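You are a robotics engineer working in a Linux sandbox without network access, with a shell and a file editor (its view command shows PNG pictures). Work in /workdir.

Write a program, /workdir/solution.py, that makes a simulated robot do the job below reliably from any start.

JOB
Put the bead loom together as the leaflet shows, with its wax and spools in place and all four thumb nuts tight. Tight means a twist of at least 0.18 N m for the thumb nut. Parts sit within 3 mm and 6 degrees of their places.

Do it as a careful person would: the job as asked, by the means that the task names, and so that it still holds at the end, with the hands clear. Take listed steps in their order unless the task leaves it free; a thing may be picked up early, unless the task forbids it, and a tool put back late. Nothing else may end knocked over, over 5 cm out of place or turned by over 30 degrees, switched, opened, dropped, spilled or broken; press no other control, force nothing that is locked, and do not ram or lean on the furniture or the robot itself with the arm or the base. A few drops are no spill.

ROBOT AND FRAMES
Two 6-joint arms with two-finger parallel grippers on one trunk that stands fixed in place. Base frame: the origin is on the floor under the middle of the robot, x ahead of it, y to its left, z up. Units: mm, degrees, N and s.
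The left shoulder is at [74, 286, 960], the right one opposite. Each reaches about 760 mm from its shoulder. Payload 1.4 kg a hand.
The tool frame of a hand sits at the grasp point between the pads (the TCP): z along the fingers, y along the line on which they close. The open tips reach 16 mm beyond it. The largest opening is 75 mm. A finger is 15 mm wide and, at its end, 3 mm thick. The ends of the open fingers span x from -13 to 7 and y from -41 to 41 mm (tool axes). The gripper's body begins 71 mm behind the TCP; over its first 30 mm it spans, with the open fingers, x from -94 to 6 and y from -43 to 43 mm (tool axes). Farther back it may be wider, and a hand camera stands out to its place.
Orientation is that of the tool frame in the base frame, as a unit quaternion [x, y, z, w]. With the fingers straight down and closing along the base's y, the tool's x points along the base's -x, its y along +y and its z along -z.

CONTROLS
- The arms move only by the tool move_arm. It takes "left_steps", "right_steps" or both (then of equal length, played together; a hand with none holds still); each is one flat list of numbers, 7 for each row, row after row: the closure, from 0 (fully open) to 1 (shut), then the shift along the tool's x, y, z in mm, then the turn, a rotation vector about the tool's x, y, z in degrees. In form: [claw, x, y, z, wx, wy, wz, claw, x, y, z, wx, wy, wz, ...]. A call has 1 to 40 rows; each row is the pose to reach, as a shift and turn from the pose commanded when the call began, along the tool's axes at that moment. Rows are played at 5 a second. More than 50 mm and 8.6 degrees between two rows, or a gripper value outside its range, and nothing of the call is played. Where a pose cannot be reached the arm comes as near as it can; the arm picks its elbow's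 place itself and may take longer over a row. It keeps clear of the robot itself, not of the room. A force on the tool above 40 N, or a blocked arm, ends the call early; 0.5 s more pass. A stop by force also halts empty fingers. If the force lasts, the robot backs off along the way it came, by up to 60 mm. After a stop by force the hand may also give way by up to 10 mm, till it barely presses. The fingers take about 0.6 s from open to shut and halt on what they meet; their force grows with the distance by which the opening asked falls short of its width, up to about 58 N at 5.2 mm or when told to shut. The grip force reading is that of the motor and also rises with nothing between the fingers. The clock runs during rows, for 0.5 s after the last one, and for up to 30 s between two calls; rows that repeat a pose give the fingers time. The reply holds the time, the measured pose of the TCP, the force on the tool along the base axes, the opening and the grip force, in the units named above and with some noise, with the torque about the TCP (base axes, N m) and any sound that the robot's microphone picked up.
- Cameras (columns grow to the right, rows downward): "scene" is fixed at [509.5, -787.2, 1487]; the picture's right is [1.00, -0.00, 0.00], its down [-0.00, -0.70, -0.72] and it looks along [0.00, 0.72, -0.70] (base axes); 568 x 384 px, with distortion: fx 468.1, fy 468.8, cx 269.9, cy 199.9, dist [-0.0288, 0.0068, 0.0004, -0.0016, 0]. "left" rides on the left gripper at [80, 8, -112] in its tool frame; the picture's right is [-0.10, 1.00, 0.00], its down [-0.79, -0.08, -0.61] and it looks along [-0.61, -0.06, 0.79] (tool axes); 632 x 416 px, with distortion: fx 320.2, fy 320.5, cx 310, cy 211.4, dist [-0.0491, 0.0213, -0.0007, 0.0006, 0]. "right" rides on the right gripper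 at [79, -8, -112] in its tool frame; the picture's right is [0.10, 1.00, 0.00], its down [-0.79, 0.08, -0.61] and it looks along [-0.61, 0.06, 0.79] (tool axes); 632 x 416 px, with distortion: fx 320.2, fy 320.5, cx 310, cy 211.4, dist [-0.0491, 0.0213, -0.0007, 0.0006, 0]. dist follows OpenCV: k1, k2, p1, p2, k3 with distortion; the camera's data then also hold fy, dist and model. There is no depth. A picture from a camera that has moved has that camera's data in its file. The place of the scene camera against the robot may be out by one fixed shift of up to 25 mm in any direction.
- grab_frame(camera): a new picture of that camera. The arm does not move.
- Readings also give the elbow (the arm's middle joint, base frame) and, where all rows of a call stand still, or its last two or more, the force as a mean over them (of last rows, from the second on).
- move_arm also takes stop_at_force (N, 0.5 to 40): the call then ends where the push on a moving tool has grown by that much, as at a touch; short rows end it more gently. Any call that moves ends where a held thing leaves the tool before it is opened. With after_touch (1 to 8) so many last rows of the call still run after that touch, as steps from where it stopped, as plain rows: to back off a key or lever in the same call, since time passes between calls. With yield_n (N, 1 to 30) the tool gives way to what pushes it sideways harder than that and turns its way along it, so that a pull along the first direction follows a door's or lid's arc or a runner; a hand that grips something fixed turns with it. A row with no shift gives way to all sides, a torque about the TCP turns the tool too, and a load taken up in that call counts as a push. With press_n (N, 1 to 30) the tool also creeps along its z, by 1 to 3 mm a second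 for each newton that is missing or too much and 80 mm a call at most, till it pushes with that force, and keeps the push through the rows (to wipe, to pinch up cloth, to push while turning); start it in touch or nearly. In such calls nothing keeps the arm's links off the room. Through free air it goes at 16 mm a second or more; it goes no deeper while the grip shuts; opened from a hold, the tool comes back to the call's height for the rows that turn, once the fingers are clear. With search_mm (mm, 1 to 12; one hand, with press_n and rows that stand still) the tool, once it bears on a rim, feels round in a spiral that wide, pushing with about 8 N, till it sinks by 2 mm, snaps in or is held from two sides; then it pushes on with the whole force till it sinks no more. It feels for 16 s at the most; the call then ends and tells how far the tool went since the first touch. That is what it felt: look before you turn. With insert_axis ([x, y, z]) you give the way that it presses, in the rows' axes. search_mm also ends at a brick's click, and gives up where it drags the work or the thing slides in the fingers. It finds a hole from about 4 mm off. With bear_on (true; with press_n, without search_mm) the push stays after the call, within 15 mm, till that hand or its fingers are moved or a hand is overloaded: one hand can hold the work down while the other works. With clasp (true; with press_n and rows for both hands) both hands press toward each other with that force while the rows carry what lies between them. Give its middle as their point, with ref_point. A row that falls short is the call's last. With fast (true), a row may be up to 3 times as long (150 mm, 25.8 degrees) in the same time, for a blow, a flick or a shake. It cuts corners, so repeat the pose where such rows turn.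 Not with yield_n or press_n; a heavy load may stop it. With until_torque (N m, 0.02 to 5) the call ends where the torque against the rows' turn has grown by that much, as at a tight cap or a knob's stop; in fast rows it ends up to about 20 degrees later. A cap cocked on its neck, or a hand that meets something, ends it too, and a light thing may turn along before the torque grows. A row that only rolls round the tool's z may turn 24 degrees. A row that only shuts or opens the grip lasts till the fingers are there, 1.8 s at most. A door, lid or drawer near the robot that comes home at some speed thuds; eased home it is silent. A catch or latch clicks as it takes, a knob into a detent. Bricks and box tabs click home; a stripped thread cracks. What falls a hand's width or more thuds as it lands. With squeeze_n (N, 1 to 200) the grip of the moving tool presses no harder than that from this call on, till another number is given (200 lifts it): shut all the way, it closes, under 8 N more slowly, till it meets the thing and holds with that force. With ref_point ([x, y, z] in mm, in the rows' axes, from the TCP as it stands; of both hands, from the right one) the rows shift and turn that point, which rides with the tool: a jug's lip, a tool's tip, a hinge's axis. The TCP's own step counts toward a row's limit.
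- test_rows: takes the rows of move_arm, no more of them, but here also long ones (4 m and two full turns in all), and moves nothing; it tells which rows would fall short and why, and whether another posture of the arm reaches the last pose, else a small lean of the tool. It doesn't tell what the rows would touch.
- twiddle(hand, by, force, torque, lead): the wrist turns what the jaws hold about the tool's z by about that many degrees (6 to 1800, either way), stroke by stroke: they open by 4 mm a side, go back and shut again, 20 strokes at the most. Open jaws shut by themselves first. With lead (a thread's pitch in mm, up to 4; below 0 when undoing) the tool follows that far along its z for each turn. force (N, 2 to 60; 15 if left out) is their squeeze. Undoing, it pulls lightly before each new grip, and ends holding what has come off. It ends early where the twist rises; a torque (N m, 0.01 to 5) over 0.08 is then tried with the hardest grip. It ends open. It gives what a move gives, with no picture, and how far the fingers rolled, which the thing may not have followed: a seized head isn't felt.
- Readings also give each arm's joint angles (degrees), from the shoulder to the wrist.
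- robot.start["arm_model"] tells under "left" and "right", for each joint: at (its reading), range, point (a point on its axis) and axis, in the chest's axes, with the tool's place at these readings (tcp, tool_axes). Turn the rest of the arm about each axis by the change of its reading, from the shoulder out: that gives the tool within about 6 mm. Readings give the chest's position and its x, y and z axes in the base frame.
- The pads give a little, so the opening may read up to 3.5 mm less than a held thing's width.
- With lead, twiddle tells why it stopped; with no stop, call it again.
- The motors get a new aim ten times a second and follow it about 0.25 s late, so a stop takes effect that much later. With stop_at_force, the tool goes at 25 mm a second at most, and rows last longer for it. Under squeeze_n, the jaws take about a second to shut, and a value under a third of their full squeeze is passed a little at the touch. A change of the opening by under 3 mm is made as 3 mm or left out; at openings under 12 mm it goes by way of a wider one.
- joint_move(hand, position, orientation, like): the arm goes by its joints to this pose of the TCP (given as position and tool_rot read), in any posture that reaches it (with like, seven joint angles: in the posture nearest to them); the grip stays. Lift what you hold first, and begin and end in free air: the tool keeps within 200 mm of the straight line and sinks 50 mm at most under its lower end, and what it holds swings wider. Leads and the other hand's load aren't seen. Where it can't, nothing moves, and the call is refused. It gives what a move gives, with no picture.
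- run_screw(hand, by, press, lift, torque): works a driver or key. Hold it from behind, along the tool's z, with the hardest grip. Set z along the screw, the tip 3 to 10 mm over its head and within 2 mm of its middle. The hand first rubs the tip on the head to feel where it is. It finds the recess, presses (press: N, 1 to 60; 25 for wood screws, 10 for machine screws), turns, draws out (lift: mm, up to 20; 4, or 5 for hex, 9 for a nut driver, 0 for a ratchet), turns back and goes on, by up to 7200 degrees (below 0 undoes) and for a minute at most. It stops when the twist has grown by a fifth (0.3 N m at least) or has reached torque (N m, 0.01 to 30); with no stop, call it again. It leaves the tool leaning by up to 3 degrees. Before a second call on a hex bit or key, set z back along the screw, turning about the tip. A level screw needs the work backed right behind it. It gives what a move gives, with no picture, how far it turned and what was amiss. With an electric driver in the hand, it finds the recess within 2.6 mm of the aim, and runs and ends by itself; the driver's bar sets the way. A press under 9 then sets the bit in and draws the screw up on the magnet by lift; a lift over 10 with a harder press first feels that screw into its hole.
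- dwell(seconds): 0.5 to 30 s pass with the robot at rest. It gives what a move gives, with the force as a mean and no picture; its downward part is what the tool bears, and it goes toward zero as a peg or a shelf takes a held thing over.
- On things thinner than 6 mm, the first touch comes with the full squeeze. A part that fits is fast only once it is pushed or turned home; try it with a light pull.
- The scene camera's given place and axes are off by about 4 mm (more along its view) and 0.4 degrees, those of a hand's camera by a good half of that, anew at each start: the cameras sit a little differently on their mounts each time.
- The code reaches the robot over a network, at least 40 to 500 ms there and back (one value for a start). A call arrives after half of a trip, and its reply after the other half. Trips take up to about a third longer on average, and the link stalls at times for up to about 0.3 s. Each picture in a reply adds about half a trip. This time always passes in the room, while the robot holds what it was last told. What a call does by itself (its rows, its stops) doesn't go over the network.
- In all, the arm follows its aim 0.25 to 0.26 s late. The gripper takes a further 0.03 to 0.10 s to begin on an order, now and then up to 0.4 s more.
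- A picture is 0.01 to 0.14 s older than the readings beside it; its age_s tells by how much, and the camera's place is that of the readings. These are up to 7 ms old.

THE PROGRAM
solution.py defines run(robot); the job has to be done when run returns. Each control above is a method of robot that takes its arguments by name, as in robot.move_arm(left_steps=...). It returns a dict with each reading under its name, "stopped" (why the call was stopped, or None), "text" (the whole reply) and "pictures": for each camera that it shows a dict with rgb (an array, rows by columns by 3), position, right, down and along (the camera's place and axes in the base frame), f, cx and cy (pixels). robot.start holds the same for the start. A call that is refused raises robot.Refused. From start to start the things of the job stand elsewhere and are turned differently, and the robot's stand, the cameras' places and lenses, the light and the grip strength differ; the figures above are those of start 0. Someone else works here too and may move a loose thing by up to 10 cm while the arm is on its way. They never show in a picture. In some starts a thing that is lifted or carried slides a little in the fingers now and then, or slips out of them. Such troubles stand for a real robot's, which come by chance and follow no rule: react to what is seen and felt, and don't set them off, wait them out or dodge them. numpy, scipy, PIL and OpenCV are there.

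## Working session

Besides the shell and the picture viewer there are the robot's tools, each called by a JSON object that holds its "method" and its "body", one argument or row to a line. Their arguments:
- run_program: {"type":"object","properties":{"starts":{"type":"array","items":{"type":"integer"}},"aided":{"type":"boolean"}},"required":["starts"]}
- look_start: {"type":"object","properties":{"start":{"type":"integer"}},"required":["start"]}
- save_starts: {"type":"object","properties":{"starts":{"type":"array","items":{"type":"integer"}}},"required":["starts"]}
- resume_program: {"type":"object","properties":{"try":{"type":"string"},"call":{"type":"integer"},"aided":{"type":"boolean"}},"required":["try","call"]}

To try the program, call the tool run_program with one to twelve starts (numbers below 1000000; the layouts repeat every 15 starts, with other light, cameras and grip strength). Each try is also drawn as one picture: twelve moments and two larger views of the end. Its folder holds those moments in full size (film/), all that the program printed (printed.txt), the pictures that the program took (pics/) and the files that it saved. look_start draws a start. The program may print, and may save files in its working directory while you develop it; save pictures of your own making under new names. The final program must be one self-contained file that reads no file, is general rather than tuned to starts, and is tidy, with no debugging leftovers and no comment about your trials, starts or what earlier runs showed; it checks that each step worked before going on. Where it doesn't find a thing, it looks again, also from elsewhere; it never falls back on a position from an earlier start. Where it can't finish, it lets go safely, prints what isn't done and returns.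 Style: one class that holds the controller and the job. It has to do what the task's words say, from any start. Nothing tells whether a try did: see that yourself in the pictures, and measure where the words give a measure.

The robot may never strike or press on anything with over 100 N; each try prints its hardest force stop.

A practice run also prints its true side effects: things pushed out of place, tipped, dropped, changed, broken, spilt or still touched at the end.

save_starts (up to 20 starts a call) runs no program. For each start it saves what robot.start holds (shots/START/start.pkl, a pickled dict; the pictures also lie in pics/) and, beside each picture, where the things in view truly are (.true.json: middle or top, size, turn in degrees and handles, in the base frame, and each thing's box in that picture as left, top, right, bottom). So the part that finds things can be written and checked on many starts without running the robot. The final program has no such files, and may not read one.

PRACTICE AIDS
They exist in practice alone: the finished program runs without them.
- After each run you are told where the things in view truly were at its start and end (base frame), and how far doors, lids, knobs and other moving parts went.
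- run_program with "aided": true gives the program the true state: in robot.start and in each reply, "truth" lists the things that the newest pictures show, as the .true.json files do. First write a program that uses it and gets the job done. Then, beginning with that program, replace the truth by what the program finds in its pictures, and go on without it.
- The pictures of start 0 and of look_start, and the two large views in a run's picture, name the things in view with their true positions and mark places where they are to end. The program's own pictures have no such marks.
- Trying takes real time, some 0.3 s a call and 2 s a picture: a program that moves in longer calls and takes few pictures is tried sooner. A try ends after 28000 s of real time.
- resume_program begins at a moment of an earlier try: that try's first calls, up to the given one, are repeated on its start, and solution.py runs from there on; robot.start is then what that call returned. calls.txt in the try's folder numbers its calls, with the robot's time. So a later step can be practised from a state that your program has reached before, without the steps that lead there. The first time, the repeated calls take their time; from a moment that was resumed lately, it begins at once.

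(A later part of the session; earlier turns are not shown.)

```bash
cd /workdir; wc -l src/*.py; cat src/10_geometry.py src/20_shapes.py
```

```text
   208 src/10_geometry.py
   306 src/20_shapes.py
   179 src/30_matching.py
   370 src/40_filter.py
   446 src/50_planning.py
   553 src/60_motion.py
  2062 total
"""Assembles the bead loom: wax, spools, sides, rollers, comb bars and thumb nuts, in the leaflet's order.

Every picture is matched against edge models of the parts. One Kalman filter takes from these
matches both the places of the parts and the errors of the arms' readings, so the hands can be
steered in the frame of the table. Units are mm, degrees, N and N m; poses are 4 x 4 matrices.
"""
from contextlib import suppress
from itertools import permutations, product
from types import SimpleNamespace as Record

import cv2
import numpy as np
from scipy.spatial import KDTree
from scipy.spatial.transform import Rotation

X, Y, Z = np.eye(3)
HANDS = ("left", "right")
TABLE = 740.0
FULL_OPENING, SHUT = 75.0, 8.0

# The loom, in the frame of its bed (origin in the middle of the underside).
BED_TOP, STUD_TOP, STUD_X, STUD_Y, PEG_X, PEG_TOP, RING_TOP = 18.0, 88.0, 80.0, 50.0, 49.0, 39.0, 24.0
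SIDE_HEIGHT, NOTCH_X, NOTCH_FLOOR, AXLE_RADIUS = 46.0, 118.0, 26.0, 4.5
COMB_HEIGHT, NUT_HEIGHT, NUT_TRAVEL, NUT_PITCH = 12.0, 16.6, 6.0, 1.0
REST_AXLE_HEIGHT, REST_AXLE_X = 22.6, 30.0
LEAFLET_SLOPE = 60.0

# A finger in the tool frame, by level: z, x of its back edge, thickness. Its front edge is straight.
FINGER = np.array([[16.0, -10.0, 3.0], [-4.0, -24.0, 7.5], [-20.0, -38.0, 13.5],
                   [-42.0, -62.0, 23.5], [-58.0, -94.0, 31.0], [-72.0, -94.0, 31.0]])
FINGER_FRONT = 6.5


def changed(record, **fields):
    return Record(**{**vars(record), **fields})


def other_hand(hand):
    return HANDS[1 - HANDS.index(hand)]


# ---------------------------------------------------------------------------------------- poses

def unit(v):
    return v / np.linalg.norm(v, axis=-1, keepdims=True)


def pose(rotation, position):
    rotation, position = np.asarray(rotation, float), np.asarray(position, float)
    out = np.zeros(np.broadcast_shapes(rotation.shape[:-2], position.shape[:-1]) + (4, 4))
    out[..., :3, :3], out[..., :3, 3], out[..., 3, 3] = rotation, position, 1.0
    return out


def shift(vector):
    return pose(np.eye(3), vector)


def turn(axis, degrees):
    vector = np.asarray(axis, float) * np.asarray(degrees, float)[..., None]
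    return twist(np.concatenate([np.zeros_like(vector), vector], axis=-1))


def twist(values):
    """The pose for a shift and a rotation vector."""
    values = np.asarray(values, float)
    rotation = Rotation.from_rotvec(values[..., 3:].reshape(-1, 3), degrees=True).as_matrix()
    return pose(rotation.reshape(values.shape[:-1] + (3, 3)), values[..., :3])


def untwist(poses):
    vector = Rotation.from_matrix(poses[..., :3, :3].reshape(-1, 3, 3)).as_rotvec(degrees=True)
    return np.concatenate([poses[..., :3, 3], vector.reshape(poses.shape[:-2] + (3,))], axis=-1)


def inverse(poses):
    back = np.swapaxes(poses[..., :3, :3], -1, -2)
    return pose(back, -(back @ poses[..., :3, 3:])[..., 0])


def carry(poses, points):
    """The points (n x 3, or one) of a frame, in the frame that holds its pose."""
    points = np.asarray(points, float)
    if points.ndim == 1:
        return poses[..., :3, :3] @ points + poses[..., :3, 3]
    return points @ np.swapaxes(poses[..., :3, :3], -1, -2) + poses[..., None, :3, 3]


def standing(x, y, yaw, z=TABLE):
    return shift([x, y, z]) @ turn(Z, yaw)


def heading(poses):
    return np.degrees(np.arctan2(poses[..., 1, 0], poses[..., 0, 0]))


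def tilt(poses):
    """The angle between a frame's z and the vertical, whichever way up it is."""
    return np.degrees(np.arccos(np.minimum(np.abs(poses[..., 2, 2]), 1.0)))


def wrap(degrees, period=360.0):
    return (degrees + period / 2) % period - period / 2


def blend(start, goal, step, turn_step=6.0):
    """Poses along the straight way from start to goal, the goal included."""
    way = untwist(inverse(start) @ goal)
    count = max(1, int(np.ceil(max(np.linalg.norm(way[:3]) / step, np.linalg.norm(way[3:]) / turn_step))))
    return start @ twist(np.arange(1, count + 1)[:, None] / count * way)


def pointing(yaw, lean=0.0, roll=0.0):
    """The tool with its fingers down and forward by lean, facing yaw, rolled about the fingers."""
    return turn(Z, yaw) @ turn(Y, 180.0 - np.asarray(lean, float)) @ turn(Z, roll)


# ----------------------------------------------------------------------------------------- arms

def read_arm(start, hand):
    """The chain of an arm: a swivel, three parallel pitch joints, a wrist yaw and a roll."""
    model = start["arm_model"][hand]
    chest = pose(np.transpose(start["chest axes"]), start["chest position"])
    live = [i for i, (low, high) in enumerate(model["range"]) if low < high]
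    axes = Rotation.from_matrix(np.transpose(model["tool_axes"])).as_matrix()
    arm = Record(at=np.array(model["at"])[live], limits=np.array(model["range"])[live],
                 points=carry(chest, np.array(model["point"])[live]), tool=chest @ pose(axes, model["tcp"]),
                 axes=unit(np.array(model["axis"])[live] @ chest[:3, :3].T))
    arm.base = arm.points[0]
    wrist = arm.points[5] + arm.axes[5] * ((arm.points[4] - arm.points[5]) @ arm.axes[5])
    arm.wrist = carry(inverse(arm.tool), wrist)
    arm.outward = np.cross(arm.axes[1], Z)
    arm.plane = [complex((p - arm.base) @ arm.outward, (p - arm.base)[2]) for p in (*arm.points[1:4], wrist)]
    return arm


def forward(arm, joints):
    """The tool's pose, and each joint's point and axis, for joint angles (... x 6)."""
    chain, points, axes = shift(np.zeros(joints.shape[:-1] + (3,))), [], []
    for i, (point, axis) in enumerate(zip(arm.points, arm.axes)):
        points.append(carry(chain, point))
        axes.append(chain[..., :3, :3] @ axis)
        chain = chain @ shift(point) @ turn(axis, joints[..., i] - arm.at[i]) @ shift(-point)
    return chain @ arm.tool, np.stack(points, axis=-2), np.stack(axes, axis=-2)


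def joints_for(arm, tools):
    """The joint angles for tool poses, and how many degrees they keep from their nearest limit."""
    def angle(first, second, axis):
        return np.degrees(np.arctan2((np.cross(first, second) * axis).sum(-1), (first * second).sum(-1)))

    def wrist_angles(frames, outward):
        normal, along = np.cross(Z, outward), frames[..., :3, 2]
        hinge = unit(np.cross(normal, along))
        pitch = (hinge * outward).sum(-1) + 1j * hinge[..., 2]
        return hinge, pitch, angle(normal, along, hinge), angle(hinge, frames[..., :3, 0], along)

    shoulder, elbow, knuckle, wrist = arm.plane
    offset = carry(tools, arm.wrist) - arm.base
    outward = unit(offset * [1, 1, 0])
    hinge, pitch_0, yaw_0, roll_0 = wrist_angles(arm.tool, arm.outward)
    _, pitch, yaw, roll = wrist_angles(tools, outward)
    span = (offset * outward).sum(-1) + 1j * offset[..., 2] + (knuckle - wrist) * pitch / pitch_0 - shoulder
    upper, fore = abs(elbow - shoulder), abs(knuckle - elbow)
    cosine = (np.abs(span) ** 2 - upper ** 2 - fore ** 2) / (2 * upper * fore)
    bend = np.arccos(np.clip(cosine, -1, 1))
    lift = -np.angle(span / (upper + fore * np.exp(-1j * bend)) / (elbow - shoulder), deg=True)
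    fold = np.degrees(bend) + np.angle((knuckle - elbow) / (elbow - shoulder), deg=True)
    change = np.stack([angle(arm.outward, outward, arm.axes[0]), lift, fold,
                       -np.angle(pitch / pitch_0, deg=True) - lift - fold,
                       (yaw - yaw_0) * np.sign(hinge @ arm.axes[4]),
                       (roll - roll_0) * np.sign(arm.tool[:3, 2] @ arm.axes[5])], axis=-1)
    middle = arm.limits.mean(axis=1)
    joints = middle + wrap(arm.at + change - middle)
    slack = np.minimum(joints - arm.limits[:, 0], arm.limits[:, 1] - joints).min(axis=-1)
    stretch = np.where(cosine < 1, np.degrees(bend), -np.degrees(np.arccosh(np.maximum(cosine, 1))))
    return joints, np.minimum(slack, (stretch - 10.0) / 2)


# An arm's errors: joint offsets, sag under gravity, play, a shift and turn of all its poses about its base,
# a remainder that changes as it moves, and its camera's mount. These are their usual values and spreads.
OFFSET, SAG, PLAY, BASE, REMAINDER, MOUNT = (slice(6 * i, 6 * i + 6) for i in range(6))
ARM_ERRORS = np.r_[np.zeros(6), 0, .04, .02, .15, .12, .1, 0, .2, .2, .2, .2, .1, 0, 0, 0, 0, -1, 0, np.zeros(12)]
ARM_SPREAD = np.r_[1, 1.4, 1.4, 3.3, 2, 2.6, 0, .07, .07, .13, .13, .13, 0, .13, .13, .13, .13, .13,
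                   40, 40, 40, .8, .8, 1.1, 1, 1, 1, .22, .22, .22, 2, 2, 3, .25, .25, .25]
LARGEST_STRAIN = 8.0


def true_joints(arm, errors, joints):
    """The angles at which an arm's joints truly stand when they read as given."""
    tool, points, axes = forward(arm, joints)
    load = np.zeros(joints.shape)
    for centre, mass, carried_by in ((carry(tool, [-43.0, 0.0, -130.0]), 1.2, 6), (points[..., 3, :], 0.8, 3), (points[..., 2, :], 1.2, 2)):
        lever = (np.cross(centre[..., None, :] - points, -Z) * axes).sum(-1) / 100
        load[..., :carried_by] += mass * lever[..., :carried_by]
    bent = joints + errors[..., OFFSET] + errors[..., SAG] * load + errors[..., PLAY] * np.tanh(5 * load)
    tool, points, axes = forward(arm, bent)
    gap = untwist(shift(arm.base - tool[..., :3, 3]) @ twist(errors[..., BASE]) @ shift(tool[..., :3, 3] - arm.base))
    rates = np.concatenate([np.radians(np.cross(axes, tool[..., None, :3, 3] - points)), axes], axis=-1)
    strain = np.linalg.solve(rates @ np.swapaxes(rates, -1, -2) + 1e-7 * np.eye(6), rates @ gap[..., None])[..., 0]
    return bent + strain / np.maximum(np.abs(strain).max(axis=-1, keepdims=True) / LARGEST_STRAIN, 1)


def true_tool(arm, errors, read):
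    """Where the tool truly is when it reads as given."""
    joints, _ = joints_for(arm, read)
    change = forward(arm, true_joints(arm, errors, joints))[0] @ inverse(forward(arm, joints)[0])
    return change @ read @ twist(errors[..., REMAINDER])


# --------------------------------------------------------------------------------------- shapes

def shape(colours, body, boxes=(), rods=(), lines=(), circles=(), lean=0.0):
    """A part's model: solid boxes (low, high) and rods (end, end, radius), and the edges to look for.

    The body (half length, half width, bottom, top) gives the points that have to show the part's
    colours, and round it pairs of points of which at least one must not. Resting is its pose on a level top.
    """
    def arrays(items):
        return [[np.array(value, float) for value in item] for item in items]

    def outline(grow, z):
        if model.round:
            return ring(z * Z, Z, length + grow, 14)[0]
        x, y = length + grow, width + grow
        points = [[u, sign * y, z] for sign in (-1, 1) for u in np.linspace(-x, x, 8)]
        points += [[sign * x, v, z] for sign in (-1, 1) for v in np.linspace(-y, y, 5)[1:-1]]
        return carry(turn(X, lean), points)

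    length, width, bottom, top = body
    model = Record(colours=colours, body=body, round=length == width, lines=arrays(lines), circles=arrays(circles),
                   boxes=[(np.minimum(a, b), np.maximum(a, b)) for a, b in arrays(boxes)], rods=arrays(rods),
                   resting=np.eye(4), fall=0)
    margin = 2.0 + width / 25
    model.inside = np.vstack([outline(-margin, top - 1), outline(-margin, bottom + 1)[::2], outline(-0.6 * width, top)[::2]])
    model.around = np.stack([outline(margin, bottom), outline(margin, top)])
    model.hulls = [box_corners(low, high) for low, high in model.boxes]
    model.hulls += [np.vstack([ring(end, unit(b - a), radius, 16)[0] for end in (a, b)]) for a, b, radius in model.rods]
    model.hulls = model.hulls or [outline(0, top)]
    model.corners = np.vstack(model.hulls)
    return model


def moved(model, at):
    """A model's edges and solids at another pose; its boxes come out right for quarter turns only."""
    return dict(lines=[carry(at, line) for line in model.lines],
                circles=[(carry(at, centre), at[:3, :3] @ axis, radius) for centre, axis, radius in model.circles],
                rods=[(*carry(at, [a, b]), radius) for a, b, radius in model.rods],
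                boxes=[np.sort(carry(at, box), axis=0) for box in model.boxes],
                hulls=[carry(at, hull) for hull in model.hulls])


def joined(model, other, at):
    """A model with another fixed to it."""
    pieces = {name: getattr(model, name) + items for name, items in moved(other, at).items()}
    return changed(model, colours=model.colours + " " + other.colours, **pieces)


def grounded(at, points):
    """The pose, shifted so that the lowest of its points is at height zero."""
    return shift(-carry(at, points)[:, 2].min() * Z) @ at


def tipped(model, fall):
    """The model of a part that has fallen over by this angle; its lie is the upright model's pose in it."""
    lie = grounded(turn(Y if model.round else X, fall) @ shift(-np.mean(model.body[2:]) * Z), model.corners)
    corners = carry(lie, model.corners)
    low, high = corners.min(axis=0), corners.max(axis=0)
    box = shape(model.colours, (*np.round((high - low)[:2] / 2, 1), 0, high[2]))
    return changed(model, **moved(model, lie), corners=corners, body=box.body, round=box.round, inside=carry(lie, model.inside),
                   around=box.around + (low + high) * [0.5, 0.5, 0], fall=fall, lie=lie)


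def box_corners(low, high):
    return np.array([[x, y, z] for x in (low[0], high[0]) for y in (low[1], high[1]) for z in (low[2], high[2])], float)


def box_edges(low, high):
    corners = box_corners(low, high)
    return [(corners[i], corners[i + bit]) for i in range(8) for bit in (1, 2, 4) if not i & bit]


def skin(low, high, spacing):
    """Points on the faces of a box."""
    axes = [np.linspace(a, b, 2 + int((b - a) / spacing)) for a, b in zip(low, high)]
    grid = np.stack(np.meshgrid(*axes), axis=-1).reshape(-1, 3)
    return grid[(np.isclose(grid, low) | np.isclose(grid, high)).any(axis=1)]


def ring(centre, axis, radius, count):
    """Points round a circle, and its direction at each."""
    first = unit(np.cross(axis, X if abs(axis[0]) < 0.7 else Y))
    angles = np.arange(count)[:, None] * 2 * np.pi / count
    spokes = np.cos(angles) * first + np.sin(angles) * np.cross(axis, first)
    return centre + radius * spokes, np.cross(axis, spokes)


def build_shapes():
    """The models of all parts. Long parts lie along their x; all but the roller have z = 0 below."""
    both = (-1, 1)
    posts = [([i * STUD_X, j * STUD_Y], STUD_TOP - 0.8, 2.9) for i in both for j in both]
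    posts += [([i * PEG_X, 0], PEG_TOP - 0.6, 2.9) for i in both]
    slab = ([-150, -70, 0], [150, 70, BED_TOP - 1.5])
    bed = shape("brown", (150, 70, 0, BED_TOP), [slab],
                [([*at, BED_TOP], [*at, top], radius) for at, top, radius in posts], box_edges(*slab),
                [([*at, top], Z, radius) for at, top, radius in posts] + [((RING_TOP - 0.8) * Z, Z, r) for r in (17.1, 19.4)])

    inner, outer, top, half = NOTCH_X - 5.7, NOTCH_X + 5.7, SIDE_HEIGHT, 9.15
    profile = [(138, 0), (138, top - 6), (132, top), (outer + 2, top), (outer, top - 3), (outer, NOTCH_FLOOR),
               (inner, NOTCH_FLOOR), (inner, top - 3), (inner - 2, top)]
    profile += [(-x, z) for x, z in reversed(profile)]
    side = shape("pale", (138, half, 0, top),
                 [([-138, -half, 0], [138, half, NOTCH_FLOOR]), ([-inner, -half, 0], [inner, half, top - 3]),
                  ([2 - inner, -half, 0], [inner - 2, half, top])]
                 + [([i * near, -half, 0], [i * far, half, high]) for i in both
                    for near, far, high in ((outer, 138, top - 6), (outer + 2, 132, top))],
                 lines=[([x, j * half, z], [u, j * half, w]) for j in both
                        for (x, z), (u, w) in zip(profile, profile[1:] + profile[:1])]
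                 + [([x, -half, z], [x, half, z]) for x, z in profile],
                 circles=[([i * STUD_X, 0, top], Z, 3.8) for i in both])

    top = COMB_HEIGHT - 0.7
    bar = ([-62, -11, 0], [62, 11, top])
    comb = shape("brown", (62, 11, 0, top), [bar], [([-30, 0, top + 3], [30, 0, top + 3], 3.0)], box_edges(*bar),
                 [([i * STUD_Y, 0, top], Z, 3.6) for i in both])
    turned = ((-39.0, 39.0, 13.0), (39.0, 40.0, 12.0), (40.0, 62.0, 4.3), (62.0, 72.0, 9.3), (63.7, 70.3, 11.0))
    turned += tuple((-b, -a, radius) for a, b, radius in turned[1:])
    roller = shape("pale", (39.4, 11, -5, 5), rods=[(a * X, b * X, radius) for a, b, radius in turned],
                   circles=[(i * x * X, X, r) for i in both for x, r in ((39, 13), (40, 12), (63.7, 11), (70.3, 11), (72, 9.3))])
    roller.resting = shift(13 * Z)
    board = ([-85, -62, 0], [85, 62, 6.4])
    rest = shape("pale", (85, 62, 0, 6.4),
                 [board] + [([i * 46, j * REST_AXLE_X + k * 6, 6], [i * 54, j * REST_AXLE_X + k * 12, 26])
                            for i in both for j in both for k in both], lines=box_edges(*board))
    nut = shape("yellow white", (13, 13, 6.4, 16.3),
                rods=[(0 * Z, 7.4 * Z, 7.2), (7.4 * Z, 15.3 * Z, 13.4), (15.3 * Z, 16.2 * Z, 12.6)],
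                circles=[(z * Z, Z, r) for z, r in ((0, 3.4), (0, 6.9), (7.4, 13.4), (15.3, 13.5), (16.2, 12.6), (16.2, 3.1))])
    wax = shape("yellow", (16, 16, 0, 19), rods=[(0 * Z, 18.5 * Z, 15.8)],
                circles=[(0 * Z, Z, 15.8), (18.5 * Z, Z, 15.8), (19.6 * Z, Z, 14.5)])
    spool = shape("red pale", (13.5, 13.5, 0, 39.3),
                  rods=[(0 * Z, 3 * Z, 13.5), (3 * Z, 36.3 * Z, 13.0), (36.3 * Z, 39.3 * Z, 13.5)],
                  circles=[(z * Z, Z, r) for z, r in ((0, 13.5), (3, 13), (36.3, 13.5), (39.3, 13.5), (39.3, 3.4))])
    sheet = carry(shift(6 * Z) @ turn(X, LEAFLET_SLOPE), [[-210, 0, 0], [210, 0, 0], [210, 297, 0], [-210, 297, 0]])
    leaflet = shape("print", (210, 148.5, 0, 0), lines=zip(sheet, np.roll(sheet, 1, axis=0)), lean=LEAFLET_SLOPE)
    for points in (leaflet.inside, leaflet.around, leaflet.corners, *leaflet.hulls):
        points += sheet.mean(axis=0)
    shapes = dict(bed=bed, leaflet=leaflet, rest=rest, side=side, comb=comb, roller=roller, spool=spool, wax=wax, nut=nut)
    return {kind: changed(model, kind=kind) for kind, model in shapes.items()}


def finger_shape(opening):
    """The outline of the fingers as the hand's own camera sees it."""
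    outline = np.array([[6, 20.95, -42], [6, 11.46, -20], [3.92, 8.26, -4], [5.88, 3.32, 16], [5.88, 0.4, 16],
                        [-6.02, 0.4, 16], [-24.13, 0.88, -4], [-38.63, 2.01, -20]]) + opening / 2 * Y
    both = [outline * [1, sign, 1] for sign in (-1, 1)]
    return Record(colours="", lines=[edge for line in both for edge in zip(line, line[1:])],
                  boxes=[], rods=[], circles=[], corners=np.vstack(both), fall=0)


SHAPES = build_shapes()
FALLEN = {kind: [tipped(SHAPES[kind], fall) for fall in falls]
          for kind, falls in dict(wax=[90], spool=[90], side=[90], comb=[90, 152], nut=[50, 90, 180]).items()}
PLATFORM = np.array([[-100.0, -425.0, 838.0], [164.0, 425.0, 858.0]])
PLATFORM_TOP = skin(np.append(PLATFORM[0, :2], PLATFORM[1, 2]), PLATFORM[1], 12)


def edge_points(model, eye, spacing):
    """Points on a model's edges and outlines as seen from eye, and the edge's direction at each."""
    lines, points, directions = list(model.lines), [], []
    for a, b, radius in model.rods:
        axis = unit(b - a)
        across = eye - a - axis * ((eye - a) @ axis)
        near = min(radius / np.linalg.norm(across), 1.0)
        for sign in (-1, 1):
            rim = radius * (near * unit(across) + sign * np.sqrt(1 - near ** 2) * np.cross(axis, unit(across)))
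            lines.append((a + rim, b + rim))
    for a, b in lines:
        count = max(1, int(np.linalg.norm(b - a) / spacing))
        points.append(a + (np.arange(count)[:, None] + 0.5) / count * (b - a))
        directions.append(np.tile(unit(b - a), (count, 1)))
    for centre, axis, radius in model.circles:
        on_ring, along = ring(centre, axis, radius, max(10, int(6.3 * radius / spacing)))
        points.append(on_ring)
        directions.append(along)
    return np.vstack(points), np.vstack(directions)


def hides(model, eye, points, skin=0.25):
    """For each point, whether the model's solids stand between it and the eye."""
    if model.fall:
        return hides(SHAPES[model.kind], carry(inverse(model.lie), eye), carry(inverse(model.lie), points))
    rays = points - eye
    rays[np.abs(rays) < 1e-9] = 1e-9
    hidden = np.zeros(len(points), bool)
    for low, high in model.boxes:
        first, second = (low + skin - eye) / rays, (high - skin - eye) / rays
        enter, leave = np.minimum(first, second).max(axis=1), np.maximum(first, second).min(axis=1)
        hidden |= (enter < leave) & (enter < 1) & (leave > 0)
    for a, b, radius in model.rods:
        axis, start = unit(b - a), eye - a
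        along, height = rays @ axis, start @ axis
        across, off = rays - along[:, None] * axis, start - height * axis
        square, mixed = (across ** 2).sum(axis=1), across @ off
        root = np.sqrt(np.maximum(mixed ** 2 - square * (off @ off - (radius - skin) ** 2), 0))
        first, second = (skin - height) / along, (np.linalg.norm(b - a) - skin - height) / along
        enter = np.maximum((-mixed - root) / square, np.minimum(first, second))
        leave = np.minimum((-mixed + root) / square, np.maximum(first, second))
        hidden |= (enter < leave) & (enter < 1) & (leave > 0)
    return hidden


def hand_hulls(opening):
    """Convex pieces of the gripper in the tool frame."""
    hulls = [box_corners([-94, -45, -101], [6, 45, -71]), box_corners([-94, -opening / 2, -72], [6, opening / 2, -58])]
    for sign in (-1, 1):
        levels = [[[x, sign * (opening / 2 + y), z] for x in (back, FINGER_FRONT) for y in (0, thickness)]
                  for z, back, thickness in FINGER]
        hulls += [np.array(lower + upper) for lower, upper in zip(levels, levels[1:])]
    return hulls


# ------------------------------------------------------------------------------------- pictures

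def read_picture(picture):
    axes = Rotation.from_matrix(np.transpose([picture["right"], picture["down"], picture["along"]])).as_matrix()
    rgb = np.asarray(picture["rgb"])
    return Record(rgb=rgb, image=cv2.GaussianBlur(rgb.astype(np.float32), (0, 0), 0.5),
                  size=np.array(rgb.shape[1::-1]), given=pose(axes, picture["position"]),
                  focal=np.array([picture["f"], picture.get("fy", picture["f"])]),
                  centre=np.array([picture["cx"], picture["cy"]]),
                  distortion=np.array(picture.get("dist", np.zeros(5)), float),
                  blocked=np.zeros(rgb.shape[:2], bool), edges={})


def project(view, points):
    """Pixels for points in the camera's frame; what lies behind the camera lands far outside."""
    k1, k2, p1, p2, _ = view.distortion
    depth = np.maximum(points[..., 2], 1.0)
    x, y = points[..., 0] / depth, points[..., 1] / depth
    square = np.minimum(x * x + y * y, 2.0)
    radial = 1 + square * (k1 + square * k2)
    bend_x, bend_y = np.clip(x, -2, 2), np.clip(y, -2, 2)
    pixels = np.stack([x * radial + 2 * p1 * bend_x * bend_y + p2 * (square + 2 * bend_x ** 2),
                       y * radial + 2 * p2 * bend_x * bend_y + p1 * (square + 2 * bend_y ** 2)], axis=-1)
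    return np.clip(pixels * view.focal + view.centre, -9999, 9999)


def in_sight(view, pixels, border=3):
    inside = ((pixels > border) & (pixels < view.size - 1 - border)).all(axis=-1)
    columns, rows = np.moveaxis(np.where(inside[..., None], np.round(pixels), 0).astype(int), -1, 0)
    return inside & ~view.blocked[rows, columns]


def silhouette(view, hulls):
    """The pixels that convex solids, given in the camera's frame, cover."""
    mask = np.zeros(view.blocked.shape, np.uint8)
    for hull in hulls:
        ahead = hull[hull[:, 2] > 15]
        if len(ahead) >= 3:
            outline = cv2.convexHull(np.round(project(view, ahead) * 8).astype(np.int32))
            cv2.fillConvexPoly(mask, outline, 1, shift=3)
    return mask


def visible_edges(view, model, placed, solids, pitch=3.0):
    """The model's edge points that the view shows, their pixels and normals; poses are in the camera's frame."""
    eye = inverse(placed)[:3, 3]
    nearest = np.linalg.norm(eye - np.clip(eye, model.corners.min(axis=0), model.corners.max(axis=0)))
    spacing = 0.8 * pitch * max(nearest, 40.0) / view.focal[0]
    points, directions = edge_points(model, eye, spacing)
    seen = carry(placed, points)
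    pixels = project(view, seen)
    along = (project(view, carry(placed, points + 0.1 * directions)) - pixels) / 0.1
    length = np.linalg.norm(along, axis=1)
    keep = np.flatnonzero((seen[:, 2] > 20) & in_sight(view, pixels) & (length * seen[:, 2] > 0.15 * view.focal[0]))
    keep = keep[np.diff(np.floor(np.cumsum(length[keep]) * spacing / pitch), prepend=-1) > 0]
    for other, at in solids:
        if len(keep):
            back = inverse(at)
            keep = keep[~hides(other, back[:3, 3], carry(back, seen[keep]))]
    along = along[keep] / length[keep, None]
    return points[keep], pixels[keep], np.c_[along[:, 1], -along[:, 0]]


def edge_maps(view, reach):
    """For six directions of the normal, how strong an edge lies within about that many pixels."""
    if reach not in view.edges:
        across, down = (cv2.Sobel(cv2.GaussianBlur(view.image, (0, 0), 0.8), -1, *order) / 8 for order in ((1, 0), (0, 1)))
        level, disc = view.image.mean(axis=2) + 25, cv2.getStructuringElement(cv2.MORPH_ELLIPSE, (2 * (reach // 2) + 1,) * 2)
        view.edges[reach] = []
        for cosine, sine in zip(np.cos(np.arange(6) * np.pi / 6).tolist(), np.sin(np.arange(6) * np.pi / 6).tolist()):
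            square, askew = (np.linalg.norm(a * across + b * down, axis=2) for a, b in ((cosine, sine), (-sine, cosine)))
            strength = np.maximum((square - 2 * askew) / level - 0.015, 0)
            view.edges[reach].append(cv2.GaussianBlur(cv2.dilate(strength / (strength + 0.04), disc), (0, 0), reach / 2))
    return np.array(view.edges[reach])


def find_steps(view, pixels, normals, reach):
    """For each pixel, the strongest colour steps along its normal: their offsets and strengths (0 to 1)."""
    offsets = np.arange(-reach - 1, reach + 1.01, 0.5)
    line = pixels[:, None] + offsets[:, None] * normals[:, None]
    aside = np.c_[-normals[:, 1], normals[:, 0]][:, None]
    before, middle, after = (cv2.remap(view.image, (line + side * aside).astype(np.float32), None, cv2.INTER_LINEAR,
                                       borderMode=cv2.BORDER_REPLICATE) for side in (-1, 0, 1))
    profile = (before + middle + after) / 3
    slope = np.linalg.norm(profile[:, 2:] - profile[:, :-2], axis=2)
    askew = np.linalg.norm(after - before, axis=2)[:, 2:-2] / 2
    left, peak, right = slope[:, :-2], slope[:, 1:-1], slope[:, 2:]
    fine = np.clip(0.25 * (left - right) / np.minimum(left - 2 * peak + right, -1e-6), -0.3, 0.3)
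    strength = np.maximum((peak - askew) / (profile[:, 2:-2].mean(axis=2) + 25) - 0.025, 0)
    strength *= (peak >= left) & (peak > right)
    best = np.argsort(-strength, axis=1)[:, :6]
    strength = np.take_along_axis(strength, best, axis=1)
    return np.take_along_axis(offsets[2:-2] + fine, best, axis=1), strength / (strength + 0.1)
```

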